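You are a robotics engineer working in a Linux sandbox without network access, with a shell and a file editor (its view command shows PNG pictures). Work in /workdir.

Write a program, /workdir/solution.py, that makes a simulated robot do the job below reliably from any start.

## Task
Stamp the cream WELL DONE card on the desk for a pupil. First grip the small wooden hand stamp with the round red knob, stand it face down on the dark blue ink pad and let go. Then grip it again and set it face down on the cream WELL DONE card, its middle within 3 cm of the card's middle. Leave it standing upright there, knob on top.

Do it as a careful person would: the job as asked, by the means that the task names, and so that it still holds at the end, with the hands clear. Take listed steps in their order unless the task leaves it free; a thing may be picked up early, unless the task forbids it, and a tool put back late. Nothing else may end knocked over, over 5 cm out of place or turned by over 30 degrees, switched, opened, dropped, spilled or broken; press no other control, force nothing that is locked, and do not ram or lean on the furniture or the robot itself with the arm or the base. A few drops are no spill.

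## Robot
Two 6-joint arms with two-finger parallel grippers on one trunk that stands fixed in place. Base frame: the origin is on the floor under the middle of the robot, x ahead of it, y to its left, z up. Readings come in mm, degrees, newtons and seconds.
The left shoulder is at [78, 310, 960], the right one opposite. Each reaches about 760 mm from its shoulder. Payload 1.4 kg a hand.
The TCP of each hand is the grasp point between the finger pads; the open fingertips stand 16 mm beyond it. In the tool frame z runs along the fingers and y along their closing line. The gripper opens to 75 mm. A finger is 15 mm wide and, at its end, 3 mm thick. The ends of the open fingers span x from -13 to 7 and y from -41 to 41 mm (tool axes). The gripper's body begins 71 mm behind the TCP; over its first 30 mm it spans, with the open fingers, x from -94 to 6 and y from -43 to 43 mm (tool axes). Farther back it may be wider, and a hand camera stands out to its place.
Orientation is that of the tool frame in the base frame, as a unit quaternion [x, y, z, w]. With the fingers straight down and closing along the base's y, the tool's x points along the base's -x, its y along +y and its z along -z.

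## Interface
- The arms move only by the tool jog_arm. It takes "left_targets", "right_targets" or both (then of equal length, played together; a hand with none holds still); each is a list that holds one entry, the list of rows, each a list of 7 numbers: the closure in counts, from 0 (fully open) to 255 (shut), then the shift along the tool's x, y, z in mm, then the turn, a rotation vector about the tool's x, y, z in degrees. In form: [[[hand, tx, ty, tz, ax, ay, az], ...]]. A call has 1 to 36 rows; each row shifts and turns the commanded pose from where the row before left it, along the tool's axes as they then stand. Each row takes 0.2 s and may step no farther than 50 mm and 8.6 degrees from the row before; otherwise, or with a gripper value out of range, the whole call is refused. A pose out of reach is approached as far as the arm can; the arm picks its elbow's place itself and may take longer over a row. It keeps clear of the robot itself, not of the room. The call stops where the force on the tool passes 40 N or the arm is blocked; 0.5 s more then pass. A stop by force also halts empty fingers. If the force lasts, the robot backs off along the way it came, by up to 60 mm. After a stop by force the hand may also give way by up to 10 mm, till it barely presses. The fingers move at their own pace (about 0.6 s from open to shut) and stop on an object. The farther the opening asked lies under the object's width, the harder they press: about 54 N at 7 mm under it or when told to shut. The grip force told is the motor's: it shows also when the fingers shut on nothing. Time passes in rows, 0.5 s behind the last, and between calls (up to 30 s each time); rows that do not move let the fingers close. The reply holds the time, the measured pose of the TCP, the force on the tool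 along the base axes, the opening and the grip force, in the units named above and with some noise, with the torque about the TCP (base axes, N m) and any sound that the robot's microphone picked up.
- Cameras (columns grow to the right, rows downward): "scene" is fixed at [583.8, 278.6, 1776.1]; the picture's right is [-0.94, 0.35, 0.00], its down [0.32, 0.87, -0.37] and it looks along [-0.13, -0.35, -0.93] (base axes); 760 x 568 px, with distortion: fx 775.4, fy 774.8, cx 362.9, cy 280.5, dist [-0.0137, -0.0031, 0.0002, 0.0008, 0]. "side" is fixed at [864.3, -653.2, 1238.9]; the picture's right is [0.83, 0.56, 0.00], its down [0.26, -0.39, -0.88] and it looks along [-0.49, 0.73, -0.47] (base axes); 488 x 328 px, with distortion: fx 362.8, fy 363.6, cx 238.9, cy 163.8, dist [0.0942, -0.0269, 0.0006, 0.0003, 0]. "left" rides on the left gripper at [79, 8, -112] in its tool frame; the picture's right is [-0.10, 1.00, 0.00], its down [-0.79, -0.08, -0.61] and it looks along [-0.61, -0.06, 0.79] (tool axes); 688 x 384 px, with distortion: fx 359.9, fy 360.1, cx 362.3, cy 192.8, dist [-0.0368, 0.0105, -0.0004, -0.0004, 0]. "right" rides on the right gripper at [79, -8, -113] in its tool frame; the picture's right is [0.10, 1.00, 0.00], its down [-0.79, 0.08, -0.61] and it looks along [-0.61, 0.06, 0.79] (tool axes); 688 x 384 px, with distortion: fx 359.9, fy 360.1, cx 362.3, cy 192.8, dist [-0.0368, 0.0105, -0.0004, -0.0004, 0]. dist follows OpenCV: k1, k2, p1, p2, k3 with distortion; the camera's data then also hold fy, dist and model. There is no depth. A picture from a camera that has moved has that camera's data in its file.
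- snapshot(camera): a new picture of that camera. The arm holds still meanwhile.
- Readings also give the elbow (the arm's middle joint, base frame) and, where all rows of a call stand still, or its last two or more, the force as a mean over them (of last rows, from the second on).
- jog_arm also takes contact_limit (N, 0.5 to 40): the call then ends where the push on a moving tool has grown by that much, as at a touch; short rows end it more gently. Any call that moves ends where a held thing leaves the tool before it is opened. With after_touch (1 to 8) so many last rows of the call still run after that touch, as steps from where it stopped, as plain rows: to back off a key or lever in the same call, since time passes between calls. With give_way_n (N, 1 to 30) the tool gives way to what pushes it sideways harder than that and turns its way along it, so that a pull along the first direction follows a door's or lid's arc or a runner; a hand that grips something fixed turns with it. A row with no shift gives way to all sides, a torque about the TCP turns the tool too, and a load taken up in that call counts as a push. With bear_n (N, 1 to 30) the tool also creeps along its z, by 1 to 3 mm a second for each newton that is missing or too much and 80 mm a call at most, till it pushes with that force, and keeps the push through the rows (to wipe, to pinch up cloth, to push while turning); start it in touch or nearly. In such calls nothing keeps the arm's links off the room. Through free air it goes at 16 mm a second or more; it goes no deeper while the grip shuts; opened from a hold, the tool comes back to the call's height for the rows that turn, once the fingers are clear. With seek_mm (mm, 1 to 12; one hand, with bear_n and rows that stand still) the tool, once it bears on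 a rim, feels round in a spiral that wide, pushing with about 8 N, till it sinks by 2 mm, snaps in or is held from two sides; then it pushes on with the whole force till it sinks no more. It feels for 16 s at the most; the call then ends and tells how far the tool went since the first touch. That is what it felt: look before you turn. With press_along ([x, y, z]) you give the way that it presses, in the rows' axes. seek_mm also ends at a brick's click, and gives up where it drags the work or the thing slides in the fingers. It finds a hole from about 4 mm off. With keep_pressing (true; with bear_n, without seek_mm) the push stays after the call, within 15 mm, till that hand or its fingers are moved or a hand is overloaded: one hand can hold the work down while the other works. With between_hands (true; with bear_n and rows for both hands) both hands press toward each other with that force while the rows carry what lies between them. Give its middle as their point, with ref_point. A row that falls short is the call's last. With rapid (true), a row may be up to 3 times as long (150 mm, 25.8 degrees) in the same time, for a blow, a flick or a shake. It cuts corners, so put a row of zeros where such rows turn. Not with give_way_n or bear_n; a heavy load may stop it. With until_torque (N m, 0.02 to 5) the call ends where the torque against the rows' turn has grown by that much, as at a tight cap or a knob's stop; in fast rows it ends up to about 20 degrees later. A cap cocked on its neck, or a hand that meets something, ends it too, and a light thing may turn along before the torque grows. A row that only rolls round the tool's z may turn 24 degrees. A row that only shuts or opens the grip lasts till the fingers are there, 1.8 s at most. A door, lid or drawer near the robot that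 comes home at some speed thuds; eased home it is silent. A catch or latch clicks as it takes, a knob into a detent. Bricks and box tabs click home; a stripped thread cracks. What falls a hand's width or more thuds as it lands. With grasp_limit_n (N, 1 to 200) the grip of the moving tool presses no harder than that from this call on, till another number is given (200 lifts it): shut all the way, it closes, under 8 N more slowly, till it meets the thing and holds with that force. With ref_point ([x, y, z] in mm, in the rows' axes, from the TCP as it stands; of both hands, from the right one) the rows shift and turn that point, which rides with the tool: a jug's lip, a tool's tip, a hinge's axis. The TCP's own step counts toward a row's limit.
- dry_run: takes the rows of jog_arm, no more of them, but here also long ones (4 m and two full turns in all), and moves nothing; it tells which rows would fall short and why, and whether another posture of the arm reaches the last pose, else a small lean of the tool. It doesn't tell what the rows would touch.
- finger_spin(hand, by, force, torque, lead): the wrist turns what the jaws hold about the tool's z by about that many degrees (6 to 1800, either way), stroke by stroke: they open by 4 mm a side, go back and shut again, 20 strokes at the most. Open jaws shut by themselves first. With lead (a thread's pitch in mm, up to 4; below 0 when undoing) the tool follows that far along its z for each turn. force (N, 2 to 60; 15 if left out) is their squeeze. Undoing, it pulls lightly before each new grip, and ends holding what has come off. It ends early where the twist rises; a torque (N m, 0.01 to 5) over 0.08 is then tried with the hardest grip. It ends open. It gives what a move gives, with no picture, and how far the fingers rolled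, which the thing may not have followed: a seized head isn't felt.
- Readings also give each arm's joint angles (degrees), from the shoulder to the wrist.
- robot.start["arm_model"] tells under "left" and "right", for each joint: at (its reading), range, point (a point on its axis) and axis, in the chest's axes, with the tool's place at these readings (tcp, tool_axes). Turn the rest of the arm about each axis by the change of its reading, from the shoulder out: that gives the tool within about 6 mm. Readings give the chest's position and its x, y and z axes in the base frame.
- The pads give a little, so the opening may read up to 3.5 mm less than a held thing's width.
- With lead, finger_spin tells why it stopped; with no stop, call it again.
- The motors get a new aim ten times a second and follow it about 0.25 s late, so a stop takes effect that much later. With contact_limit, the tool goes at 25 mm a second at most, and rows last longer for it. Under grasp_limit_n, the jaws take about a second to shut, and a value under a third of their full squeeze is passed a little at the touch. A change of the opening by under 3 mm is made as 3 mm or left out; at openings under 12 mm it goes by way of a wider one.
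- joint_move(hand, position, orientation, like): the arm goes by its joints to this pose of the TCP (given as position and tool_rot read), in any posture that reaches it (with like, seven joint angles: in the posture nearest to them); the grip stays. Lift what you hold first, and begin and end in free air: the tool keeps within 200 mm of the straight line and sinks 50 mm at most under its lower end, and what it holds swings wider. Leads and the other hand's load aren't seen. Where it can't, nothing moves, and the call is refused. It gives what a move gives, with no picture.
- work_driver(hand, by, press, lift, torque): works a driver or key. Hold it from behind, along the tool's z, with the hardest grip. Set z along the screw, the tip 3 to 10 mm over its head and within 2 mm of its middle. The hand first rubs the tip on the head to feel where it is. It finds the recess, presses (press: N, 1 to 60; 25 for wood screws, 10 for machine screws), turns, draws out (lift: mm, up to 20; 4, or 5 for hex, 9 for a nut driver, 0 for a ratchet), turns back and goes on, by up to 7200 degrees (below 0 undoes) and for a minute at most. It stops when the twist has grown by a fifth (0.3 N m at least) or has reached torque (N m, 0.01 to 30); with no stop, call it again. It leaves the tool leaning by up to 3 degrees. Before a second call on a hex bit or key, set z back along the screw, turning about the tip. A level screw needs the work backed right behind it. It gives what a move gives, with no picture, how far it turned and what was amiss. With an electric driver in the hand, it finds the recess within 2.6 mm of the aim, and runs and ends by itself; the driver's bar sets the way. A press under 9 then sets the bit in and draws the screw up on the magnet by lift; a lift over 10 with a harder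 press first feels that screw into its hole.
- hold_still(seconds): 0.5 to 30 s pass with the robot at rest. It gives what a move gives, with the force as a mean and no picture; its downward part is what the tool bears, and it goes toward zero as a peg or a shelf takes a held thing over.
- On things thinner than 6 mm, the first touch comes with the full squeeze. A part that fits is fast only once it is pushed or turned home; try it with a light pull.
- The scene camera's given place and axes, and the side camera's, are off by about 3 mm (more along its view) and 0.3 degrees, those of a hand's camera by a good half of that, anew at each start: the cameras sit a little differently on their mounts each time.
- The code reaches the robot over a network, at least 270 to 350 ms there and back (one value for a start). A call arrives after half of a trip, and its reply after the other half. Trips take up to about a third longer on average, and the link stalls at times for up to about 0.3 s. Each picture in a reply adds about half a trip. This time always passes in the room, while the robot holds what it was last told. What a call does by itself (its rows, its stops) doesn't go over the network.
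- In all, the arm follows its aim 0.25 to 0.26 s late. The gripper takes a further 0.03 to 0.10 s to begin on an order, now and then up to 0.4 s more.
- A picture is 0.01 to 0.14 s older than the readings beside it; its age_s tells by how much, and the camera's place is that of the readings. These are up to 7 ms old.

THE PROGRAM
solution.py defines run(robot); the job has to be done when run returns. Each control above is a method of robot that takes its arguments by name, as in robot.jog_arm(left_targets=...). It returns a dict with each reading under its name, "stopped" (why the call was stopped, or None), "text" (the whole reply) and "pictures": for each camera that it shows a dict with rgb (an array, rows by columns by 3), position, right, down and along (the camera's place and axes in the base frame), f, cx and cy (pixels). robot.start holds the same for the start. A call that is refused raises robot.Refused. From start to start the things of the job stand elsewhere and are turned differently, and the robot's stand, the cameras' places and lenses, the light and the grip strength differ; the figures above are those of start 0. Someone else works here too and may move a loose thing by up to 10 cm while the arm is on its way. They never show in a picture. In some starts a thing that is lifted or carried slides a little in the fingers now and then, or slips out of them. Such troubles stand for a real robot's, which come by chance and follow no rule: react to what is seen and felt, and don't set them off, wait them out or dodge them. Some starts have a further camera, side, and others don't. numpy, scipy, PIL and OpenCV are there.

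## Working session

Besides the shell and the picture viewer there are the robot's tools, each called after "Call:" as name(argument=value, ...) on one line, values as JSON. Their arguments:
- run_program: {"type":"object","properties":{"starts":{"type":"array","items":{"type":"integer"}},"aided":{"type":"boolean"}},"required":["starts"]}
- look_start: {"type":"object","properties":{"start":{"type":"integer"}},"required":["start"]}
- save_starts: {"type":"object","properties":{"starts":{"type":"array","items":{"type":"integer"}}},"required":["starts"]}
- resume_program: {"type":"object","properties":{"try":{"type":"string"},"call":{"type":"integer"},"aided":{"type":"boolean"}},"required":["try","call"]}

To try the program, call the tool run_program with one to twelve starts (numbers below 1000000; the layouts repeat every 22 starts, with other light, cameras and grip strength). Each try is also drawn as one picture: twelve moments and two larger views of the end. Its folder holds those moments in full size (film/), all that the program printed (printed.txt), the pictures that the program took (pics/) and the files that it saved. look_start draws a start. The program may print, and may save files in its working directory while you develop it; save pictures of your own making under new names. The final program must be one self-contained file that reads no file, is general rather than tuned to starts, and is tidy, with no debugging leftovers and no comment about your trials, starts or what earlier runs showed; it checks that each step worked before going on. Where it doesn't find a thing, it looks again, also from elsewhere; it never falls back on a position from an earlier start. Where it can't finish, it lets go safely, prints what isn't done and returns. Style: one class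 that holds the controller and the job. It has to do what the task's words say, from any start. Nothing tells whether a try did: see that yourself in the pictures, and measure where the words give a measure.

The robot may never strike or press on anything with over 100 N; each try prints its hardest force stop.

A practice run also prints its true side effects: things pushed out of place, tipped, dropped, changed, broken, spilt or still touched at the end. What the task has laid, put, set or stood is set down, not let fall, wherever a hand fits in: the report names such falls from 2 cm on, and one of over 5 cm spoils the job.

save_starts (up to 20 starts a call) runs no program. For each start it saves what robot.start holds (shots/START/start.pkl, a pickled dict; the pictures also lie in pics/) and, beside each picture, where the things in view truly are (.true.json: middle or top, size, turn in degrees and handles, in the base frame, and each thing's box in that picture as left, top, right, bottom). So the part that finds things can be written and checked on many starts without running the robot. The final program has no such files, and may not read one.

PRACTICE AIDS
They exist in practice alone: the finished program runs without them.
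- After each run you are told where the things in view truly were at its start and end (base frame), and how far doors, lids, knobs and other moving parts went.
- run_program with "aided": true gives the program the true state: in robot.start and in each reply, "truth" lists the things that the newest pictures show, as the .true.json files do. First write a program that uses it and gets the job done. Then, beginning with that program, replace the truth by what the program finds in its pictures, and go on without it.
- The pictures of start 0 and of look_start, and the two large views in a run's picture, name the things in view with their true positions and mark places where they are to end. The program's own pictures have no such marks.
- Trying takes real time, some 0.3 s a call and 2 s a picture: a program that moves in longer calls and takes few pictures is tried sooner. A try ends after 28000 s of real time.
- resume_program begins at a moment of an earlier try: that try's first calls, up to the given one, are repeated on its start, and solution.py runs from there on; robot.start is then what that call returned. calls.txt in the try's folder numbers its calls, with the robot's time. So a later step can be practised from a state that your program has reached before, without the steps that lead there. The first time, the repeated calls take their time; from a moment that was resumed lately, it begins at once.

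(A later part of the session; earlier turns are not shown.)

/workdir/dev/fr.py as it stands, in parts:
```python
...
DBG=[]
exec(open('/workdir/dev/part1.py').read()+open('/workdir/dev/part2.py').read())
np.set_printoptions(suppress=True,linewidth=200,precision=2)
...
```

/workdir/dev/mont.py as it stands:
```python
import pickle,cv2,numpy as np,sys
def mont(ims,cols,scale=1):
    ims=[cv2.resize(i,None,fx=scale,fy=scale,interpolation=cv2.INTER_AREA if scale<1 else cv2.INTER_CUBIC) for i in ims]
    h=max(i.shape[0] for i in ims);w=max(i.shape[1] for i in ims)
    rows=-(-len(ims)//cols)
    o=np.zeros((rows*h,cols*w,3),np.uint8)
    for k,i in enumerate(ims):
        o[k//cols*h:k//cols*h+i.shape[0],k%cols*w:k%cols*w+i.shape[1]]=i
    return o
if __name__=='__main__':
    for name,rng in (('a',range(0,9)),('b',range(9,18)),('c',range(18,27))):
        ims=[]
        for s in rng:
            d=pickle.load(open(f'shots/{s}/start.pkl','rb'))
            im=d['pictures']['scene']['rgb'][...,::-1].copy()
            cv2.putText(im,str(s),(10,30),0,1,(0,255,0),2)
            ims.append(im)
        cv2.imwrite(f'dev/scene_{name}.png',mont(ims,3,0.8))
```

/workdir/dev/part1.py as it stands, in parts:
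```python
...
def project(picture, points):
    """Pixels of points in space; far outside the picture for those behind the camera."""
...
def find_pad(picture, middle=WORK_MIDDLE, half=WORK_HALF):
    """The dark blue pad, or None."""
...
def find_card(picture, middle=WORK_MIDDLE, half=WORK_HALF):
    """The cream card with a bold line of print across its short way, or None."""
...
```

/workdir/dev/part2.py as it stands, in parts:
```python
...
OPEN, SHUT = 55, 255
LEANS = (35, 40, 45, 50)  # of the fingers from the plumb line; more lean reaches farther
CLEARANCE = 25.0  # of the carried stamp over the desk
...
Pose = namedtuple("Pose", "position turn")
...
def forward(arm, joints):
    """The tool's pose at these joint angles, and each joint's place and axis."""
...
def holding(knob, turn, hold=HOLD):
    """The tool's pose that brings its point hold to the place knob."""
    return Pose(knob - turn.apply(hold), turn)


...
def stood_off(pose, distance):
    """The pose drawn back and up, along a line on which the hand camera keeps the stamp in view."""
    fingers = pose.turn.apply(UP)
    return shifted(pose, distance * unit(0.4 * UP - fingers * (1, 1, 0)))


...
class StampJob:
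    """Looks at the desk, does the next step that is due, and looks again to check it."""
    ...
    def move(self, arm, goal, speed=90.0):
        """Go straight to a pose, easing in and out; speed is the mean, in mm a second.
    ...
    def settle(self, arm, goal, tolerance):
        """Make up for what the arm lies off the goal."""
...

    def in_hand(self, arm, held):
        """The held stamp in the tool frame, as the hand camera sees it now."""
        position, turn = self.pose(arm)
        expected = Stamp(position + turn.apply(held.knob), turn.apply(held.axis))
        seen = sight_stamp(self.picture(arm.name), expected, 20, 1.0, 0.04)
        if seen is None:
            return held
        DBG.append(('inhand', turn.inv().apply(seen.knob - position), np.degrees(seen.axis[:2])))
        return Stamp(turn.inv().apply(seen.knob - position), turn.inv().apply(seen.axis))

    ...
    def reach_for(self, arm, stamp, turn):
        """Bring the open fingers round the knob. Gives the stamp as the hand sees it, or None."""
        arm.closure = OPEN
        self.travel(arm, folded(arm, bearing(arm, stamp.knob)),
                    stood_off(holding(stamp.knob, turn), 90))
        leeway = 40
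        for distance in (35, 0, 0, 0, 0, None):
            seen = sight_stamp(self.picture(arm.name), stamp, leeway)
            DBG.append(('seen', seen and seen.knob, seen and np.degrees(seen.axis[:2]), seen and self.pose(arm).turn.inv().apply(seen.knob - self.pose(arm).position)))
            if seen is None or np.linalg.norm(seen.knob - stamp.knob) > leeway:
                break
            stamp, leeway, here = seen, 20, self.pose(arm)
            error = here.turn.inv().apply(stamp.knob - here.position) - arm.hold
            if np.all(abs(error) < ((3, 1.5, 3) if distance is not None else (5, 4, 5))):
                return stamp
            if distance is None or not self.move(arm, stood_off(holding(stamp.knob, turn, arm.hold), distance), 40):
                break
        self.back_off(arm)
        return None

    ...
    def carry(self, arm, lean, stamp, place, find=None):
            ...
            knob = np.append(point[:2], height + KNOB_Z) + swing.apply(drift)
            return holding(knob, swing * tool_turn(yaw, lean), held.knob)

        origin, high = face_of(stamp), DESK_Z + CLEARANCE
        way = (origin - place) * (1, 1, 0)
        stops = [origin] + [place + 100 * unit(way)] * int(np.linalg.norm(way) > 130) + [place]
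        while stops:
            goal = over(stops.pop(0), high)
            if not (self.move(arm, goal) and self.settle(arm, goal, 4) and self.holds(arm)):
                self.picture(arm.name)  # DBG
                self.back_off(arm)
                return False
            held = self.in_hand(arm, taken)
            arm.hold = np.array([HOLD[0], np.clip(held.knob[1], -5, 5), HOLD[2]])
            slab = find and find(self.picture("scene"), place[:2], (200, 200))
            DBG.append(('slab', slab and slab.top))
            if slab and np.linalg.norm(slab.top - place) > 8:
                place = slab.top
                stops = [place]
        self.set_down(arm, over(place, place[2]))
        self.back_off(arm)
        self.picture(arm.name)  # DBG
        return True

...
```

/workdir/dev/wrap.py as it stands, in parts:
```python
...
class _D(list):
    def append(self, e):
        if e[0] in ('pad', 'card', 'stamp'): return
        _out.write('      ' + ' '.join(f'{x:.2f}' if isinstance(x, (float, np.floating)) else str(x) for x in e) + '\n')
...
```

View /workdir/dev/m.png

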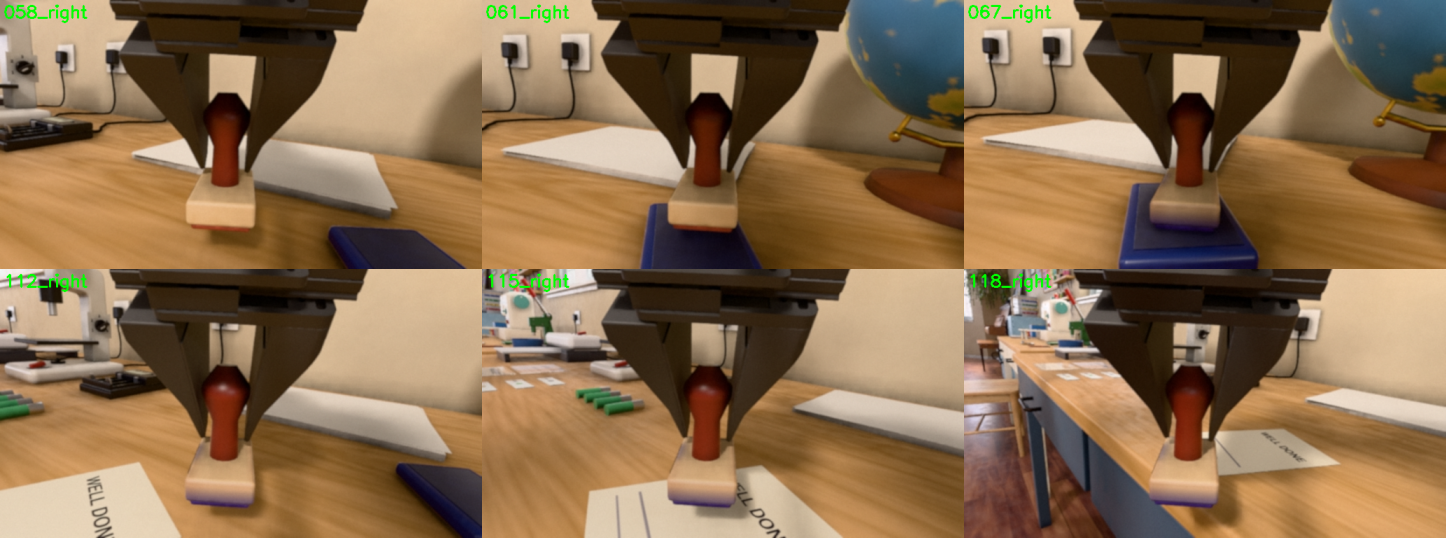

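```bash
cd /workdir && python3 - <<'E'
s=open('dev/part2.py').read()
s=s.replace("LEANS = (35, 40, 45, 50) ","LEANS = (35, 40, 45, 50, 55, 60) ")
s=s.replace('''            if np.all(abs(error) < ((3, 1.5, 3) if distance is not None else (5, 4, 5))):
                return stamp
            if distance is None or not self.move(arm, stood_off(holding(stamp.knob, turn, arm.hold), distance), 40):
                break
''','''            if np.all(abs(error) < np.array([4, 1.5, 4]) + 0.3 * look):
                return stamp
            goal = holding(stamp.knob, turn, arm.hold)
            if np.all(abs(error[::2]) < 4 + 0.3 * look):
                goal = Pose(here.position + turn.apply(error * (0, 1, 0)), arm.aim.turn)
            elif not (15 < error[2] < 55 and abs(error[1]) < 10):
                goal = stood_off(goal, 35)
            if not self.move(arm, goal, 40):
                break
''')
s=s.replace("for distance in (35, 0, 0, 0, 0, None):","for look in range(9):")
s=s.replace('''    def in_hand(self, arm, held):''','''    def view_past(self, arm):
        """A picture of the scene camera in which the arm is blanked out."""
        picture = self.picture("scene")
        pose, joints, _ = forward(arm, self.joints(arm))
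        chain = np.vstack([joints, pose.position + pose.turn.apply([(-45, 0, -90), (0, 0, -50)])])
        rgb = picture["rgb"].astype(np.float32)
        for point in np.linspace(chain[:-1], chain[1:], 12).reshape(-1, 3):
            radius = 55 * picture["f"] / np.linalg.norm(point - picture["position"])
            centre = project(picture, point).astype(int).tolist()
            cv2.circle(rgb, centre, int(radius), (np.nan,) * 3, -1)
        return {**picture, "rgb": rgb}

    def in_hand(self, arm, held):''')
s=s.replace('find(self.picture("scene"), place[:2], (200, 200))','find(self.view_past(arm), place[:2], (200, 200))')
s=s.replace("if slab and np.linalg.norm(slab.top - place) > 8:","if slab and 8 < np.linalg.norm(slab.top - place) < 115:")
s=s.replace("self.settle(arm, goal, 4)","self.settle(arm, goal, 7)")
open('dev/part2.py','w').write(s)
E
cat dev/part1.py dev/part2.py dev/wrap.py > solution.py
cd dev && cat > vp.py <<'E'
import pickle,sys
DBG=[]
exec(open('/workdir/dev/part1.py').read()+open('/workdir/dev/part2.py').read())
from mont import mont
ims=[]
for run,idx in (('006_start5',(93,96,99)),('006_start1',(20,23,46))):
    log=pickle.load(open(f'/workdir/runs/{run}/log.pkl','rb'))
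    sc=[i for i,e in enumerate(log) if e[0]=='snapshot' and e[1]['camera']=='scene']
    for i in idx:
        i=min(sc,key=lambda k:abs(k-i))
        J=StampJob(SimpleNamespace(start=log[0][2],snapshot=lambda camera:log[i][2]))
        e=[e for e in log[:i] if e[0]=='jog_arm'][-1];J.reading=e[2]
        p=J.view_past(J.arms['left_targets' in e[1]]);print(find_card(p),find_pad(p))
        im=p['rgb'].copy();m=np.isnan(im[...,0]);im[m]=log[i][2]['pictures']['scene']['rgb'][m]*(.6,1,.6)+(0,40,0);ims.append(im.clip(0,255).astype(np.uint8)[...,::-1])
cv2.imwrite('m.png',mont(ims,3,.55))
E
python3 vp.py
```

```text
None Slab(top=array([ 642., -170.,  762.]), yaw=np.float64(28.0), size=(85.0, 60.0, 12.0))
None Slab(top=array([ 642., -170.,  762.]), yaw=np.float64(28.0), size=(85.0, 60.0, 12.0))
Slab(top=array([472.,  38., 752.]), yaw=np.float64(156.0), size=(130.0, 90.0, 2.0)) Slab(top=array([ 642., -170.,  762.]), yaw=np.float64(28.0), size=(85.0, 60.0, 12.0))
None Slab(top=array([ 520., -132.,  762.]), yaw=np.float64(20.0), size=(85.0, 60.0, 12.0))
Slab(top=array([502.,   2., 752.]), yaw=np.float64(8.0), size=(130.0, 90.0, 2.0)) None
Slab(top=array([502.,   0., 752.]), yaw=np.float64(8.0), size=(130.0, 90.0, 2.0)) None
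```

View /workdir/dev/m.png

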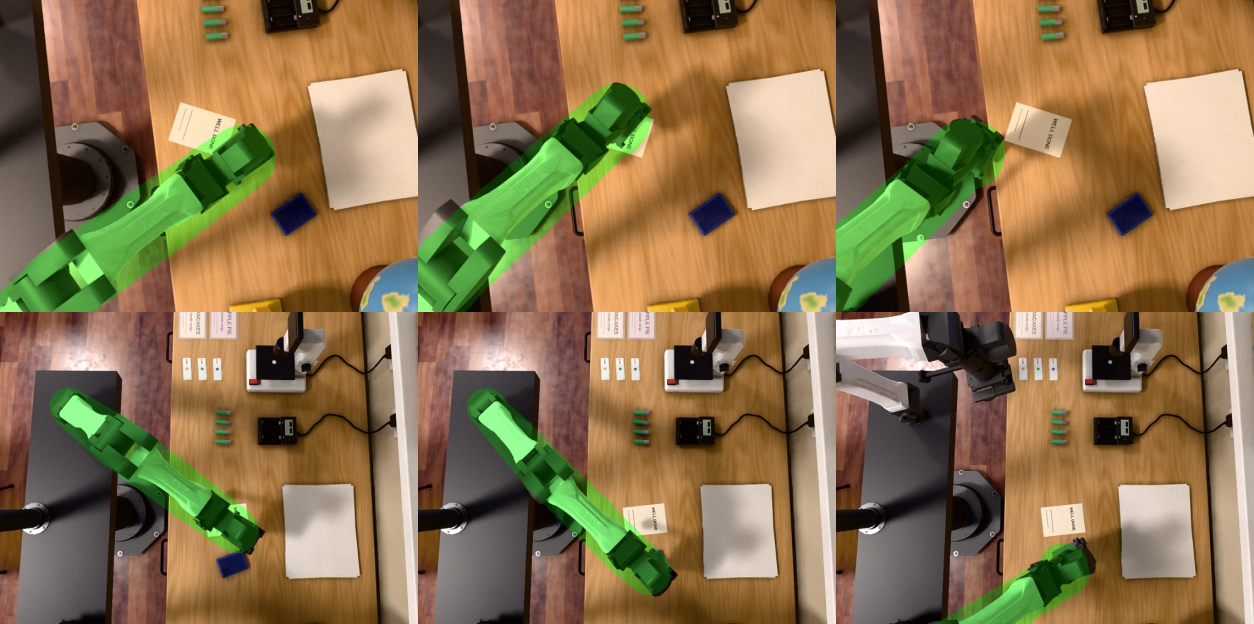

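Call:
run_program(starts=[3,6,7,9,10,11,12,13], aided=true)

```text
start 3: the program ran to its end; ended at 128 s after 76 calls; force stops 0; side effects: none; picture: runs/007_start3/film.png
truly, at the start (base frame, mm): marking stamp middle [683.0, 35.0, 782.0], turned 59.0 degrees; ink pad middle [657.0, -83.0, 756.0], turned -163.0 degrees; award card middle [489.0, -178.0, 751.0], turned -176.0 degrees; specimen slide middle [415.0, 440.0, 751.0], turned -87.0 degrees; specimen slide middle [465.0, 440.0, 751.0], turned -86.0 degrees; teaching clock minute hand middle [516.0, -480.0, 899.0], turned to -0.0 degrees (shut 0.0, open 360.0); teaching clock hour hand middle [522.0, -480.0, 887.0], turned to 0.0 degrees (shut 0.0, open 360.0); recipe card in a pouch middle [430.0, 610.0, 751.0], turned -90.0 degrees; specimen slide middle [515.0, 440.0, 751.0], turned -87.0 degrees; teaching clock middle [535.0, -480.0, 857.0], turned -90.0 degrees; rechargeable battery middle [535.0, 290.0, 757.0], turned -2.0 degrees; rock drawer middle [549.0, -180.0, 645.0], slid to 0.0 (shut 0.0, open 336.0); recipe card in a pouch middle [535.0, 610.0, 751.0], turned -90.0 degrees; rechargeable battery middle [535.0, 258.0, 757.0], turned -5.0 degrees; rechargeable battery middle [535.0, 226.0, 757.0], turned -3.0 degrees; microscope lamp switch middle [630.0, 385.0, 784.0], turned to 0.0 degrees (shut 0.0, open 24.0)
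truly, at the end (base frame, mm): marking stamp middle [494.0, -172.0, 783.0], turned 38.0 degrees; ink pad middle [659.0, -83.0, 756.0], turned -163.0 degrees; award card middle [497.0, -177.0, 751.0], turned -176.0 degrees; teaching clock minute hand middle [516.0, -480.0, 899.0], turned to -0.0 degrees (shut 0.0, open 360.0); specimen slide middle [415.0, 440.0, 751.0], turned -87.0 degrees; teaching clock hour hand middle [522.0, -480.0, 887.0], turned to 0.0 degrees (shut 0.0, open 360.0); specimen slide middle [465.0, 440.0, 751.0], turned -86.0 degrees; teaching clock middle [535.0, -480.0, 857.0], turned -90.0 degrees; rechargeable battery middle [535.0, 290.0, 757.0], turned -2.0 degrees; specimen slide middle [515.0, 440.0, 751.0], turned -87.0 degrees; rechargeable battery middle [535.0, 258.0, 757.0], turned -5.0 degrees; rechargeable battery middle [535.0, 226.0, 757.0], turned -3.0 degrees; rechargeable battery middle [535.0, 194.0, 757.0], turned -2.0 degrees; recipe card in a pouch middle [430.0, 610.0, 751.0], turned -90.0 degrees; microscope lamp switch middle [630.0, 385.0, 784.0], turned to 0.0 degrees (shut 0.0, open 24.0); first charger spring contact middle [659.0, 253.0, 772.0], slid to -0.0 (shut 0.0, open 5.0)
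truly, parts that move: teaching clock minute hand turns from 0 (shut) to 360 (open) degrees: -0 at the start, -0 to -0 on the way, -0 at the end; teaching clock hour hand turns from 0 (shut) to 360 (open) degrees: 0 at the start, 0 to 0 on the way, 0 at the end; rock drawer slides from 0 (shut) to 336 (open) mm: 0 at the start, 0 to 0 on the way, 0 at the end; microscope lamp switch turns from 0 (shut) to 24 (open) degrees: 0 at the start, 0 to 0 on the way, 0 at the end; first charger spring contact slides from 0 (shut) to 5 (open) mm: -0 at the start, -0 to -0 on the way, -0 at the end; second charger spring contact slides from 0 (shut) to 5 (open) mm: -0 at the start, -0 to -0 on the way, -0 at the end
None

start 6: the program ran to its end; ended at 90 s after 54 calls; force stops 0; side effects: none; picture: runs/007_start6/film.png
truly, at the start (base frame, mm): marking stamp middle [552.0, 111.0, 782.0], turned -150.0 degrees; ink pad middle [447.0, -161.0, 756.0], turned -14.0 degrees; award card middle [394.0, -22.0, 751.0], turned -66.0 degrees; specimen slide middle [365.0, 490.0, 751.0], turned -87.0 degrees; specimen slide middle [415.0, 490.0, 751.0], turned -86.0 degrees; specimen slide middle [465.0, 490.0, 751.0], turned -87.0 degrees; rechargeable battery middle [485.0, 340.0, 757.0], turned -2.0 degrees; recipe card in a pouch middle [380.0, 660.0, 751.0], turned -90.0 degrees; rechargeable battery middle [485.0, 308.0, 757.0], turned -5.0 degrees; teaching clock minute hand middle [466.0, -430.0, 899.0], turned to -0.0 degrees (shut 0.0, open 360.0); teaching clock hour hand middle [472.0, -430.0, 887.0], turned to 0.0 degrees (shut 0.0, open 360.0); rechargeable battery middle [485.0, 276.0, 757.0], turned -3.0 degrees; microscope lamp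 switch middle [580.0, 435.0, 784.0], turned to 0.0 degrees (shut 0.0, open 24.0); rechargeable battery middle [485.0, 244.0, 757.0], turned -2.0 degrees; teaching clock middle [485.0, -430.0, 857.0], turned -90.0 degrees; recipe card in a pouch middle [485.0, 660.0, 751.0], turned -90.0 degrees
truly, at the end (base frame, mm): marking stamp middle [398.0, -21.0, 783.0], turned -160.0 degrees; ink pad middle [447.0, -161.0, 756.0], turned -13.0 degrees; award card middle [396.0, -20.0, 751.0], turned -66.0 degrees; teaching clock minute hand middle [466.0, -430.0, 899.0], turned to -0.0 degrees (shut 0.0, open 360.0); teaching clock hour hand middle [472.0, -430.0, 887.0], turned to 0.0 degrees (shut 0.0, open 360.0); teaching clock middle [485.0, -430.0, 857.0], turned -90.0 degrees; specimen slide middle [365.0, 490.0, 751.0], turned -87.0 degrees; rechargeable battery middle [485.0, 340.0, 757.0], turned -2.0 degrees; rechargeable battery middle [485.0, 308.0, 757.0], turned -5.0 degrees; rechargeable battery middle [485.0, 276.0, 757.0], turned -3.0 degrees; rechargeable battery middle [485.0, 244.0, 757.0], turned -2.0 degrees; microscope lamp switch middle [580.0, 435.0, 784.0], turned to 0.0 degrees (shut 0.0, open 24.0); second charger spring contact middle [609.0, 257.0, 772.0], slid to -0.0 (shut 0.0, open 5.0); recipe card in a pouch middle [380.0, 660.0, 751.0], turned -90.0 degrees; microscope stage middle [639.0, 480.0, 824.0], slid to -0.0 (shut 0.0, open 10.0); microscope middle [655.0, 480.0, 902.0], turned -90.0 degrees
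truly, parts that move: teaching clock minute hand turns from 0 (shut) to 360 (open) degrees: -0 at the start, -0 to -0 on the way, -0 at the end; teaching clock hour hand turns from 0 (shut) to 360 (open) degrees: 0 at the start, 0 to 0 on the way, 0 at the end; microscope lamp switch turns from 0 (shut) to 24 (open) degrees: 0 at the start, 0 to 0 on the way, 0 at the end; first charger spring contact slides from 0 (shut) to 5 (open) mm: -0 at the start, -0 to -0 on the way, -0 at the end; second charger spring contact slides from 0 (shut) to 5 (open) mm: -0 at the start, -0 to -0 on the way, -0 at the end; rock drawer slides from 0 (shut) to 336 (open) mm: 0 at the start, 0 to 0 on the way, 0 at the end; globe ball turns from 0 (shut) to 360 (open) degrees: 0 at the start, 0 to 0 on the way, 0 at the end; microscope stage slides from 0 (shut) to 10 (open) mm: -0 at the start, -0 to -0 on the way, -0 at the end
None

start 7: the program ran to its end; ended at 219 s after 119 calls; force stops 0; side effects: none; picture: runs/007_start7/film.png
truly, at the start (base frame, mm): marking stamp middle [467.0, 108.0, 782.0], turned -73.0 degrees; ink pad middle [612.0, -99.0, 756.0], turned 168.0 degrees; award card middle [470.0, -60.0, 751.0], turned 141.0 degrees; specimen slide middle [365.0, 540.0, 751.0], turned -87.0 degrees; specimen slide middle [415.0, 540.0, 751.0], turned -86.0 degrees; teaching clock minute hand middle [466.0, -380.0, 899.0], turned to -0.0 degrees (shut 0.0, open 360.0); teaching clock hour hand middle [472.0, -380.0, 887.0], turned to 0.0 degrees (shut 0.0, open 360.0); specimen slide middle [465.0, 540.0, 751.0], turned -87.0 degrees; rechargeable battery middle [485.0, 390.0, 757.0], turned -2.0 degrees; rechargeable battery middle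 [485.0, 358.0, 757.0], turned -5.0 degrees; teaching clock middle [485.0, -380.0, 857.0], turned -90.0 degrees; rechargeable battery middle [485.0, 326.0, 757.0], turned -3.0 degrees; rechargeable battery middle [485.0, 294.0, 757.0], turned -2.0 degrees; recipe card in a pouch middle [380.0, 710.0, 751.0], turned -90.0 degrees; microscope lamp switch middle [580.0, 485.0, 784.0], turned to 0.0 degrees (shut 0.0, open 24.0); rock drawer middle [499.0, -80.0, 645.0], slid to 0.0 (shut 0.0, open 336.0)
truly, at the end (base frame, mm): marking stamp middle [472.0, -57.0, 783.0], turned -88.0 degrees; ink pad middle [612.0, -98.0, 756.0], turned 167.0 degrees; award card middle [472.0, -58.0, 751.0], turned 141.0 degrees; teaching clock minute hand middle [466.0, -380.0, 899.0], turned to -0.0 degrees (shut 0.0, open 360.0); teaching clock hour hand middle [472.0, -380.0, 887.0], turned to 0.0 degrees (shut 0.0, open 360.0); teaching clock middle [485.0, -380.0, 857.0], turned -90.0 degrees; rechargeable battery middle [485.0, 326.0, 757.0], turned -3.0 degrees; rechargeable battery middle [485.0, 358.0, 757.0], turned -5.0 degrees; rechargeable battery middle [485.0, 294.0, 757.0], turned -2.0 degrees; rechargeable battery middle [485.0, 390.0, 757.0], turned -2.0 degrees; specimen slide middle [365.0, 540.0, 751.0], turned -87.0 degrees; specimen slide middle [415.0, 540.0, 751.0], turned -86.0 degrees; specimen slide middle [465.0, 540.0, 751.0], turned -87.0 degrees; second charger spring contact middle [609.0, 307.0, 772.0], slid to -0.0 (shut 0.0, open 5.0); first charger spring contact middle [609.0, 353.0, 772.0], slid to -0.0 (shut 0.0, open 5.0); microscope lamp switch middle [580.0, 485.0, 784.0], turned to 0.0 degrees (shut 0.0, open 24.0)
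truly, parts that move: teaching clock minute hand turns from 0 (shut) to 360 (open) degrees: -0 at the start, -0 to -0 on the way, -0 at the end; teaching clock hour hand turns from 0 (shut) to 360 (open) degrees: 0 at the start, 0 to 0 on the way, 0 at the end; microscope lamp switch turns from 0 (shut) to 24 (open) degrees: 0 at the start, 0 to 0 on the way, 0 at the end; rock drawer slides from 0 (shut) to 336 (open) mm: 0 at the start, 0 to 0 on the way, 0 at the end; second charger spring contact slides from 0 (shut) to 5 (open) mm: -0 at the start, -0 to -0 on the way, -0 at the end; first charger spring contact slides from 0 (shut) to 5 (open) mm: -0 at the start, -0 to -0 on the way, -0 at the end; microscope stage slides from 0 (shut) to 10 (open) mm: -0 at the start, -0 to -0 on the way, -0 at the end; globe ball turns from 0 (shut) to 360 (open) degrees: 0 at the start, 0 to 0 on the way, 0 at the end
None

start 9: the program ran to its end; ended at 95 s after 52 calls; force stops 0; side effects: none; picture: runs/007_start9/film.png
truly, at the start (base frame, mm): marking stamp middle [629.0, 180.0, 782.0], turned 28.0 degrees; ink pad middle [601.0, -105.0, 756.0], turned 105.0 degrees; award card middle [467.0, -4.0, 751.0], turned 35.0 degrees; specimen slide middle [365.0, 540.0, 751.0], turned -87.0 degrees; specimen slide middle [415.0, 540.0, 751.0], turned -86.0 degrees; teaching clock minute hand middle [466.0, -380.0, 899.0], turned to -0.0 degrees (shut 0.0, open 360.0); specimen slide middle [465.0, 540.0, 751.0], turned -87.0 degrees; teaching clock hour hand middle [472.0, -380.0, 887.0], turned to 0.0 degrees (shut 0.0, open 360.0); rechargeable battery middle [485.0, 390.0, 757.0], turned -2.0 degrees; rechargeable battery middle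 [485.0, 358.0, 757.0], turned -5.0 degrees; teaching clock middle [485.0, -380.0, 857.0], turned -90.0 degrees; recipe card in a pouch middle [380.0, 710.0, 751.0], turned -90.0 degrees; rechargeable battery middle [485.0, 326.0, 757.0], turned -3.0 degrees; rock drawer middle [499.0, -80.0, 645.0], slid to 0.0 (shut 0.0, open 336.0); rechargeable battery middle [485.0, 294.0, 757.0], turned -2.0 degrees; microscope lamp switch middle [580.0, 485.0, 784.0], turned to 0.0 degrees (shut 0.0, open 24.0)
truly, at the end (base frame, mm): marking stamp middle [472.0, -4.0, 783.0], turned 19.0 degrees; ink pad middle [602.0, -106.0, 756.0], turned 105.0 degrees; award card middle [470.0, -2.0, 751.0], turned 35.0 degrees; teaching clock minute hand middle [466.0, -380.0, 899.0], turned to -0.0 degrees (shut 0.0, open 360.0); teaching clock hour hand middle [472.0, -380.0, 887.0], turned to 0.0 degrees (shut 0.0, open 360.0); teaching clock middle [485.0, -380.0, 857.0], turned -90.0 degrees; rechargeable battery middle [485.0, 326.0, 757.0], turned -3.0 degrees; rechargeable battery middle [485.0, 358.0, 757.0], turned -5.0 degrees; rechargeable battery middle [485.0, 294.0, 757.0], turned -2.0 degrees; rechargeable battery middle [485.0, 390.0, 757.0], turned -2.0 degrees; specimen slide middle [365.0, 540.0, 751.0], turned -87.0 degrees; specimen slide middle [415.0, 540.0, 751.0], turned -86.0 degrees; specimen slide middle [465.0, 540.0, 751.0], turned -87.0 degrees; first charger spring contact middle [609.0, 353.0, 772.0], slid to -0.0 (shut 0.0, open 5.0); second charger spring contact middle [609.0, 307.0, 772.0], slid to -0.0 (shut 0.0, open 5.0); microscope stage middle [639.0, 530.0, 824.0], slid to -0.0 (shut 0.0, open 10.0)
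truly, parts that move: teaching clock minute hand turns from 0 (shut) to 360 (open) degrees: -0 at the start, -0 to -0 on the way, -0 at the end; teaching clock hour hand turns from 0 (shut) to 360 (open) degrees: 0 at the start, 0 to 0 on the way, 0 at the end; rock drawer slides from 0 (shut) to 336 (open) mm: 0 at the start, 0 to 0 on the way, 0 at the end; microscope lamp switch turns from 0 (shut) to 24 (open) degrees: 0 at the start, 0 to 0 on the way, 0 at the end; first charger spring contact slides from 0 (shut) to 5 (open) mm: -0 at the start, -0 to -0 on the way, -0 at the end; second charger spring contact slides from 0 (shut) to 5 (open) mm: -0 at the start, -0 to -0 on the way, -0 at the end; globe ball turns from 0 (shut) to 360 (open) degrees: 0 at the start, 0 to 0 on the way, 0 at the end; microscope stage slides from 0 (shut) to 10 (open) mm: -0 at the start, -0 to -0 on the way, -0 at the end
None

start 10: the program ran to its end; ended at 89 s after 55 calls; force stops 0; side effects: none; picture: runs/007_start10/film.png
truly, at the start (base frame, mm): marking stamp middle [553.0, 21.0, 782.0], turned 174.0 degrees; ink pad middle [618.0, -163.0, 756.0], turned 82.0 degrees; award card middle [406.0, -82.0, 751.0], turned -32.0 degrees; rechargeable battery middle [485.0, 194.0, 757.0], turned -2.0 degrees; rechargeable battery middle [485.0, 226.0, 757.0], turned -3.0 degrees; rechargeable battery middle [485.0, 258.0, 757.0], turned -5.0 degrees; rechargeable battery middle [485.0, 290.0, 757.0], turned -2.0 degrees; second charger spring contact middle [609.0, 207.0, 772.0], slid to -0.0 (shut 0.0, open 5.0); teaching clock minute hand middle [466.0, -480.0, 899.0], turned to -0.0 degrees (shut 0.0, open 360.0); teaching clock hour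 hand middle [472.0, -480.0, 887.0], turned to 0.0 degrees (shut 0.0, open 360.0); first charger spring contact middle [609.0, 253.0, 772.0], slid to -0.0 (shut 0.0, open 5.0); specimen slide middle [365.0, 440.0, 751.0], turned -87.0 degrees; teaching clock middle [485.0, -480.0, 857.0], turned -90.0 degrees; specimen slide middle [415.0, 440.0, 751.0], turned -86.0 degrees; rock drawer middle [499.0, -180.0, 645.0], slid to 0.0 (shut 0.0, open 336.0); battery charger middle [655.0, 230.0, 764.0], turned -90.0 degrees
truly, at the end (base frame, mm): marking stamp middle [408.0, -83.0, 783.0], turned 171.0 degrees; ink pad middle [619.0, -163.0, 756.0], turned 82.0 degrees; award card middle [408.0, -81.0, 751.0], turned -32.0 degrees; teaching clock minute hand middle [466.0, -480.0, 899.0], turned to -0.0 degrees (shut 0.0, open 360.0); teaching clock hour hand middle [472.0, -480.0, 887.0], turned to 0.0 degrees (shut 0.0, open 360.0); specimen slide middle [365.0, 440.0, 751.0], turned -87.0 degrees; specimen slide middle [415.0, 440.0, 751.0], turned -86.0 degrees; teaching clock middle [485.0, -480.0, 857.0], turned -90.0 degrees; rechargeable battery middle [485.0, 290.0, 757.0], turned -2.0 degrees; rechargeable battery middle [485.0, 258.0, 757.0], turned -5.0 degrees; specimen slide middle [465.0, 440.0, 751.0], turned -87.0 degrees; rechargeable battery middle [485.0, 226.0, 757.0], turned -3.0 degrees; rechargeable battery middle [485.0, 194.0, 757.0], turned -2.0 degrees; microscope lamp switch middle [580.0, 385.0, 784.0], turned to 0.0 degrees (shut 0.0, open 24.0); microscope stage middle [639.0, 430.0, 824.0], slid to -0.0 (shut 0.0, open 10.0); second charger spring contact middle [609.0, 207.0, 772.0], slid to -0.0 (shut 0.0, open 5.0)
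truly, parts that move: second charger spring contact slides from 0 (shut) to 5 (open) mm: -0 at the start, -0 to -0 on the way, -0 at the end; teaching clock minute hand turns from 0 (shut) to 360 (open) degrees: -0 at the start, -0 to -0 on the way, -0 at the end; teaching clock hour hand turns from 0 (shut) to 360 (open) degrees: 0 at the start, 0 to 0 on the way, 0 at the end; first charger spring contact slides from 0 (shut) to 5 (open) mm: -0 at the start, -0 to -0 on the way, -0 at the end; rock drawer slides from 0 (shut) to 336 (open) mm: 0 at the start, 0 to 0 on the way, 0 at the end; microscope lamp switch turns from 0 (shut) to 24 (open) degrees: 0 at the start, 0 to 0 on the way, 0 at the end; microscope stage slides from 0 (shut) to 10 (open) mm: -0 at the start, -0 to -0 on the way, -0 at the end; globe ball turns from 0 (shut) to 360 (open) degrees: 0 at the start, 0 to 0 on the way, 0 at the end
None

start 11: the program ran to its end; ended at 86 s after 53 calls; force stops 0; side effects: none; picture: runs/007_start11/film.png
truly, at the start (base frame, mm): marking stamp middle [487.0, 112.0, 782.0], turned -88.0 degrees; ink pad middle [571.0, -195.0, 756.0], turned 77.0 degrees; award card middle [448.0, -38.0, 751.0], turned -53.0 degrees; specimen slide middle [415.0, 490.0, 751.0], turned -87.0 degrees; specimen slide middle [465.0, 490.0, 751.0], turned -86.0 degrees; specimen slide middle [515.0, 490.0, 751.0], turned -87.0 degrees; teaching clock minute hand middle [516.0, -430.0, 899.0], turned to -0.0 degrees (shut 0.0, open 360.0); recipe card in a pouch middle [430.0, 660.0, 751.0], turned -90.0 degrees; teaching clock hour hand middle [522.0, -430.0, 887.0], turned to 0.0 degrees (shut 0.0, open 360.0); rechargeable battery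 middle [535.0, 340.0, 757.0], turned -2.0 degrees; rechargeable battery middle [535.0, 308.0, 757.0], turned -5.0 degrees; teaching clock middle [535.0, -430.0, 857.0], turned -90.0 degrees; rechargeable battery middle [535.0, 276.0, 757.0], turned -3.0 degrees; rechargeable battery middle [535.0, 244.0, 757.0], turned -2.0 degrees; microscope lamp switch middle [630.0, 435.0, 784.0], turned to 0.0 degrees (shut 0.0, open 24.0); rock drawer middle [549.0, -130.0, 645.0], slid to 0.0 (shut 0.0, open 336.0)
truly, at the end (base frame, mm): marking stamp middle [449.0, -41.0, 783.0], turned -99.0 degrees; ink pad middle [572.0, -195.0, 756.0], turned 76.0 degrees; award card middle [452.0, -36.0, 751.0], turned -53.0 degrees; teaching clock minute hand middle [516.0, -430.0, 899.0], turned to -0.0 degrees (shut 0.0, open 360.0); teaching clock hour hand middle [522.0, -430.0, 887.0], turned to 0.0 degrees (shut 0.0, open 360.0); teaching clock middle [535.0, -430.0, 857.0], turned -90.0 degrees; specimen slide middle [415.0, 490.0, 751.0], turned -87.0 degrees; specimen slide middle [465.0, 490.0, 751.0], turned -86.0 degrees; rechargeable battery middle [535.0, 340.0, 757.0], turned -2.0 degrees; rechargeable battery middle [535.0, 308.0, 757.0], turned -5.0 degrees; rechargeable battery middle [535.0, 276.0, 757.0], turned -3.0 degrees; rechargeable battery middle [535.0, 244.0, 757.0], turned -2.0 degrees; specimen slide middle [515.0, 490.0, 751.0], turned -87.0 degrees; microscope lamp switch middle [630.0, 435.0, 784.0], turned to 0.0 degrees (shut 0.0, open 24.0); recipe card in a pouch middle [430.0, 660.0, 751.0], turned -90.0 degrees; first charger spring contact middle [659.0, 303.0, 772.0], slid to -0.0 (shut 0.0, open 5.0)
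truly, parts that move: teaching clock minute hand turns from 0 (shut) to 360 (open) degrees: -0 at the start, -0 to -0 on the way, -0 at the end; teaching clock hour hand turns from 0 (shut) to 360 (open) degrees: 0 at the start, 0 to 0 on the way, 0 at the end; microscope lamp switch turns from 0 (shut) to 24 (open) degrees: 0 at the start, 0 to 0 on the way, 0 at the end; rock drawer slides from 0 (shut) to 336 (open) mm: 0 at the start, 0 to 0 on the way, 0 at the end; first charger spring contact slides from 0 (shut) to 5 (open) mm: -0 at the start, -0 to -0 on the way, -0 at the end; second charger spring contact slides from 0 (shut) to 5 (open) mm: -0 at the start, -0 to -0 on the way, -0 at the end; globe ball turns from 0 (shut) to 360 (open) degrees: 0 at the start, 0 to 0 on the way, 0 at the end
None

start 12: the program ran to its end; ended at 91 s after 54 calls; force stops 0; side effects: none; picture: runs/007_start12/film.png
truly, at the start (base frame, mm): marking stamp middle [615.0, 219.0, 782.0], turned 173.0 degrees; ink pad middle [626.0, -40.0, 756.0], turned 94.0 degrees; award card middle [491.0, -64.0, 751.0], turned 4.0 degrees; teaching clock minute hand middle [466.0, -380.0, 899.0], turned to -0.0 degrees (shut 0.0, open 360.0); teaching clock hour hand middle [472.0, -380.0, 887.0], turned to 0.0 degrees (shut 0.0, open 360.0); teaching clock middle [485.0, -380.0, 857.0], turned -90.0 degrees; rechargeable battery middle [485.0, 294.0, 757.0], turned -2.0 degrees; rechargeable battery middle [485.0, 326.0, 757.0], turned -3.0 degrees; rechargeable battery middle [485.0, 358.0, 757.0], turned -5.0 degrees; rock drawer middle [499.0, -80.0, 645.0], slid to 0.0 (shut 0.0, open 336.0); rechargeable battery middle [485.0, 390.0, 757.0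], turned -2.0 degrees; second charger spring contact middle [609.0, 307.0, 772.0], slid to -0.0 (shut 0.0, open 5.0); first charger spring contact middle [609.0, 353.0, 772.0], slid to -0.0 (shut 0.0, open 5.0)
truly, at the end (base frame, mm): marking stamp middle [492.0, -60.0, 783.0], turned 154.0 degrees; ink pad middle [628.0, -41.0, 756.0], turned 94.0 degrees; award card middle [495.0, -62.0, 751.0], turned 4.0 degrees; teaching clock minute hand middle [466.0, -380.0, 899.0], turned to -0.0 degrees (shut 0.0, open 360.0); teaching clock hour hand middle [472.0, -380.0, 887.0], turned to 0.0 degrees (shut 0.0, open 360.0); teaching clock middle [485.0, -380.0, 857.0], turned -90.0 degrees; rechargeable battery middle [485.0, 326.0, 757.0], turned -3.0 degrees; rechargeable battery middle [485.0, 358.0, 757.0], turned -5.0 degrees; rechargeable battery middle [485.0, 294.0, 757.0], turned -2.0 degrees; rechargeable battery middle [485.0, 390.0, 757.0], turned -2.0 degrees; specimen slide middle [465.0, 540.0, 751.0], turned -87.0 degrees; first charger spring contact middle [609.0, 353.0, 772.0], slid to -0.0 (shut 0.0, open 5.0); second charger spring contact middle [609.0, 307.0, 772.0], slid to -0.0 (shut 0.0, open 5.0); microscope lamp switch middle [580.0, 485.0, 784.0], turned to 0.0 degrees (shut 0.0, open 24.0); microscope stage middle [639.0, 530.0, 824.0], slid to -0.0 (shut 0.0, open 10.0); battery charger middle [655.0, 330.0, 764.0], turned -90.0 degrees
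truly, parts that move: teaching clock minute hand turns from 0 (shut) to 360 (open) degrees: -0 at the start, -0 to -0 on the way, -0 at the end; teaching clock hour hand turns from 0 (shut) to 360 (open) degrees: 0 at the start, 0 to 0 on the way, 0 at the end; rock drawer slides from 0 (shut) to 336 (open) mm: 0 at the start, 0 to 0 on the way, 0 at the end; second charger spring contact slides from 0 (shut) to 5 (open) mm: -0 at the start, -0 to -0 on the way, -0 at the end; first charger spring contact slides from 0 (shut) to 5 (open) mm: -0 at the start, -0 to -0 on the way, -0 at the end; microscope lamp switch turns from 0 (shut) to 24 (open) degrees: 0 at the start, 0 to 0 on the way, 0 at the end; microscope stage slides from 0 (shut) to 10 (open) mm: -0 at the start, -0 to -0 on the way, -0 at the end; globe ball turns from 0 (shut) to 360 (open) degrees: 0 at the start, 0 to 0 on the way, 0 at the end
None

start 13: the program ran to its end; ended at 127 s after 79 calls; force stops 0; side effects: none; picture: runs/007_start13/film.png
truly, at the start (base frame, mm): marking stamp middle [654.0, 85.0, 782.0], turned -69.0 degrees; ink pad middle [638.0, -149.0, 756.0], turned 179.0 degrees; award card middle [523.0, 18.0, 751.0], turned -146.0 degrees; specimen slide middle [415.0, 540.0, 751.0], turned -87.0 degrees; teaching clock minute hand middle [516.0, -380.0, 899.0], turned to -0.0 degrees (shut 0.0, open 360.0); specimen slide middle [465.0, 540.0, 751.0], turned -86.0 degrees; teaching clock middle [535.0, -380.0, 857.0], turned -90.0 degrees; specimen slide middle [515.0, 540.0, 751.0], turned -87.0 degrees; rechargeable battery middle [535.0, 390.0, 757.0], turned -2.0 degrees; rechargeable battery middle [535.0, 358.0, 757.0], turned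 -5.0 degrees; rechargeable battery middle [535.0, 326.0, 757.0], turned -3.0 degrees; recipe card in a pouch middle [430.0, 710.0, 751.0], turned -90.0 degrees; rechargeable battery middle [535.0, 294.0, 757.0], turned -2.0 degrees; microscope lamp switch middle [630.0, 485.0, 784.0], turned to 0.0 degrees (shut 0.0, open 24.0); rock drawer middle [549.0, -80.0, 645.0], slid to 0.0 (shut 0.0, open 336.0)
truly, at the end (base frame, mm): marking stamp middle [517.0, 16.0, 783.0], turned -86.0 degrees; ink pad middle [639.0, -149.0, 756.0], turned 180.0 degrees; award card middle [524.0, 18.0, 751.0], turned -147.0 degrees; teaching clock minute hand middle [516.0, -380.0, 899.0], turned to -0.0 degrees (shut 0.0, open 360.0); teaching clock hour hand middle [522.0, -380.0, 887.0], turned to 0.0 degrees (shut 0.0, open 360.0); teaching clock middle [535.0, -380.0, 857.0], turned -90.0 degrees; rechargeable battery middle [535.0, 326.0, 757.0], turned -3.0 degrees; rechargeable battery middle [535.0, 358.0, 757.0], turned -5.0 degrees; rechargeable battery middle [535.0, 294.0, 757.0], turned -2.0 degrees; specimen slide middle [415.0, 540.0, 751.0], turned -87.0 degrees; rechargeable battery middle [535.0, 390.0, 757.0], turned -2.0 degrees; specimen slide middle [465.0, 540.0, 751.0], turned -86.0 degrees; specimen slide middle [515.0, 540.0, 751.0], turned -87.0 degrees; microscope lamp switch middle [630.0, 485.0, 784.0], turned to 0.0 degrees (shut 0.0, open 24.0); second charger spring contact middle [659.0, 307.0, 772.0], slid to -0.0 (shut 0.0, open 5.0); first charger spring contact middle [659.0, 353.0, 772.0], slid to -0.0 (shut 0.0, open 5.0)
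truly, parts that move: teaching clock minute hand turns from 0 (shut) to 360 (open) degrees: -0 at the start, -0 to -0 on the way, -0 at the end; microscope lamp switch turns from 0 (shut) to 24 (open) degrees: 0 at the start, 0 to 0 on the way, 0 at the end; rock drawer slides from 0 (shut) to 336 (open) mm: 0 at the start, 0 to 0 on the way, 0 at the end; second charger spring contact slides from 0 (shut) to 5 (open) mm: -0 at the start, -0 to -0 on the way, -0 at the end; first charger spring contact slides from 0 (shut) to 5 (open) mm: -0 at the start, -0 to -0 on the way, -0 at the end; globe ball turns from 0 (shut) to 360 (open) degrees: 0 at the start, 0 to 0 on the way, 0 at the end; teaching clock hour hand turns from 0 (shut) to 360 (open) degrees: 0 at the start, 0 to 0 on the way, 0 at the end
None
```

```bash
cd /workdir && python3 dev/rep.py 007; grep -h -E "seen|survey" runs/007_start7/trace.txt | sed -E 's/  */ /g' | cut -c1-90
```

```text
007_start3 128s 77 13:gripL g23 t1 | 23:rel hi29 dz0 t1>0 pad110 | 34:gripR g23 t1 | 45:rel hi26 dz0 t1>0 pad6 | 56:gripR g23 t1 | 72:rel hi31 dz1 t1>0 ard6 END 6 0 'None\n'
007_start6 89s 55 12:gripL g23 t2 | 25:rel hi24 dz1 t3>0 pad3 | 36:gripR g23 t1 | 50:rel hi25 dz1 t0>0 ard2 END 2 0 'None\n'
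007_start7 218s 120 76:gripR g22 t1 | 90:rel hi27 dz0 t1>0 pad2 | 101:gripR g23 t0 | 115:rel hi27 dz1 t2>0 ard1 END 1 0 'None\n'
007_start9 94s 53 10:gripL g23 t2 | 23:rel hi23 dz1 t3>0 pad2 | 34:gripR g23 t1 | 48:rel hi28 dz1 t1>0 ard3 END 3 0 'None\n'
007_start10 89s 56 10:gripR g23 t2 | 25:rel hi29 dz0 t2>0 pad9 | 36:gripR g23 t0 | 51:rel hi28 dz1 t1>0 ard2 END 2 0 'None\n'
007_start11 86s 54 10:gripR g23 t1 | 24:rel hi29 dz0 t1>0 pad8 | 35:gripR g23 t0 | 49:rel hi27 dz0 t0>0 ard6 END 6 0 'None\n'
007_start12 90s 55 10:gripL g23 t3 | 23:rel hi23 dz1 t3>0 pad3 | 36:gripR g22 t2 | 50:rel hi29 dz1 t2>0 ard4 END 4 0 'None\n'
007_start13 127s 80 11:gripL g23 t1 | 22:rel hi32 dz0 t1>0 ard137 | 33:gripR g22 t1 | 47:rel hi24 dz1 t1>0 pad5 | 60:gripR g22 t0 | 75:rel hi29 dz1 t0>0 ard7 END 7 0 'None\n'
 survey [461.8 109. 801.4] 0.00 [610. -98. 762.] [466. -58. 752.]
 seen [470. 119.1 803.7] [1.3 0.3] [-47.6 1. 77.4]
 seen [471.6 118. 802.8] [2.7 1.7] [-21.5 -2. 21.7]
 seen [469.6 111.4 805.2] [1.9 1.2] [ -3.6 -2.5 -17.9]
 seen [474.3 118.2 802.6] [3.5 1.7] [-27.5 0.7 27.3]
 seen [467.3 111.8 805.8] [2.2 0.4] [ 2. 0.5 -19.7]
 seen [472.2 119.1 802.8] [3.1 1.6] [-26.6 1.6 27.3]
 seen [466.7 112.7 805.4] [1.8 0.7] [ 0.3 -0.4 -17. ]
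 seen [471.9 118.9 803.2] [2.8 1.3] [-27.5 1.1 25.4]
 seen [466.5 112.6 805.8] [1.7 1.8] [ -0. -0.8 -17.1]
 survey [460.9 108.8 801.4] 0.00 [610. -98. 762.] [466. -60. 752.]
 seen [470.9 120.5 803. ] [2.5 1.7] [-49. 0.1 81.7]
 seen [473. 117.2 802.3] [3.4 2.2] [-21.3 -2.2 19.1]
 seen [468.7 111.1 805.4] [1.9 1.1] [ -3. -0.2 -17.8]
 seen [472.8 117.3 803.1] [2.9 1.4] [-26. 0.3 24.7]
 seen [466.7 110.4 806.1] [1.7 0.4] [ 0.9 0.2 -19. ]
 seen [472.9 117.7 802.8] [3.1 1.3] [-27.9 0.6 27.7]
 seen [467.1 111.9 805.7] [2.4 1. ] [ 0.2 -0.6 -17.6]
 seen [472.5 117.7 802.9] [2.9 1.5] [-25.7 0.7 26.7]
 seen [465.9 111.3 805.9] [1.6 0.5] [ 0.9 -0.4 -19.8]
 survey [460.8 107.8 801.4] 0.00 [610. -98. 762.] [466. -60. 752.]
 seen [470. 116.2 804.3] [0.7 0.1] [-52.5 -0.7 76.2]
 seen [472. 116.1 802.5] [3.1 2.4] [-18.9 0.8 22.7]
 seen [467.6 111.6 805.5] [2.6 1.4] [ -3.7 -0.9 -17. ]
 seen [472.7 116.9 803.1] [3.1 1.4] [-25.3 0.5 25.1]
 seen [467.6 111.2 805.6] [2. 1.6] [ -0.3 -0.8 -17. ]
 seen [472.9 116.9 803. ] [3.3 1.4] [-25.2 0.3 26.5]
 seen [468. 110.6 805.3] [2.3 0. ] [ 0.1 -1.5 -18.8]
 seen [473.3 116.9 803.1] [3.2 1.3] [-28.5 0.4 27.2]
 seen [466.6 110.7 805.8] [1.7 0.7] [ 1.6 -0.7 -18.3]
 survey [460.8 107.9 801.4] 0.00 [610. -98. 762.] [466. -60. 752.]
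 seen [469.4 117.9 803.5] [1. 0.1] [-47.8 0.5 77. ]
 seen [471.1 115.9 803.1] [2.6 1.4] [-22.1 -1.8 20.3]
 seen [469.1 110.6 805.1] [2.1 0.8] [ -4.4 -1.8 -16.1]
 survey [ 610.9 -100.1 813.4] 0.00 [610. -98. 762.] [466. -60. 752.]
 seen [612.8 -97.2 817.5] [-2.2 -1.5] [-42.1 1.1 70.2]
 seen [613.4 -98.4 816.6] [-2.3 -1.5] [-21.5 -0.3 20.8]
 seen [614.8 -99.7 815.8] [-2.8 -1.5] [ -7.6 -1.4 -10.7]
 survey [469. -56.7 801.4] 0.00 [610. -96. 762.] [468. -58. 752.]
```

```bash
cd /workdir && cat > dev/sl.py <<'E'
import sys,glob,re,numpy as np
for d in sorted(sum((glob.glob(f'/workdir/runs/{a}*') for a in sys.argv[1:]),[]),key=lambda d:int(re.findall(r'start(\d+)',d)[0])):
    out=[];last=None;n=0
    for l in open(d+'/trace.txt'):
        v=[np.array(x.split(),float) for x in re.findall(r'\[([-\d. ]+)\]',l)]
        if 'seen' in l:
            n+=1
            if v: last=v[2];ax=v[1]
            else: out.append('NOTSEEN')
        if 'inhand' in l:
            if n: out.append(f'| n{n} {last.round().astype(int)}');n=0
            out.append(f'{np.linalg.norm((v[0]-last)[::2]):.0f}/{np.linalg.norm(v[1]):.0f}')
    print(d.split('/')[-1],' '.join(out))
E
python3 dev/sl.py 005 006 007 | sed -E 's/  */ /g'
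```

```text
005_start0 
005_start1 
006_start1 | n5 [ -8 1 -12] 0/2 1/2 1/2 | n4 [ -8 1 -12] 2/7 2/7 1/9
006_start2 | n6 [ -6 2 -12] 1/5 1/4 1/5 | n4 [ -9 0 -14] 1/5 0/5
006_start3 
007_start3 | n4 [ -6 0 -12] 0/10 0/10 | n3 [ -6 0 -10] 0/1 0/1 | n3 [ -4 0 -12] 0/4 0/4 0/4
006_start4 | n3 [ -4 -1 -14] 1/1 1/1 0/1 | n3 [ -6 0 -14] 2/2 1/3 1/3
006_start5 | n5 [ -7 0 -12] 3/8 1/7 | n6 [-10 -1 -12] 1/3 1/2 1/2 | n10 [ -6 0 -12] 0/3 1/4 1/3 1/3 1/3
007_start6 | n4 [ -5 0 -13] 0/0 1/1 1/1 | n3 [ -6 1 -12] 0/1 0/2 0/2
007_start7 | n30 [ -4 -2 -16] 1/3 1/2 1/2 | n3 [ -8 -1 -11] 1/2 2/3 2/4
006_start8 | n4 [ -6 -1 -14] 5/3 5/4 4/5 | n4 [ -7 1 -14] 1/5 1/6 | n6 [-10 0 -13] 1/6 10/9 9/9
007_start9 | n3 [ -8 1 -14] 1/7 1/7 1/6 | n3 [-9 0 -9] 0/3 0/3 1/3
007_start10 | n3 [ -5 -1 -11] 1/3 0/4 0/3 | n3 [ -6 -1 -11] 0/6 0/6 0/6
007_start11 | n3 [ -5 0 -11] 1/4 1/4 0/5 | n3 [ -4 0 -13] 0/4 1/4 0/4
007_start12 | n3 [ -4 0 -12] 1/2 1/2 1/2 | n4 [ -4 2 -16] 1/3 1/3 1/3
007_start13 | n3 [ -4 0 -15] 1/3 2/3 1/3 | n3 [ -8 1 -14] 1/2 1/3 1/3 | n4 [ -5 0 -16] 1/2 0/2 1/1
```

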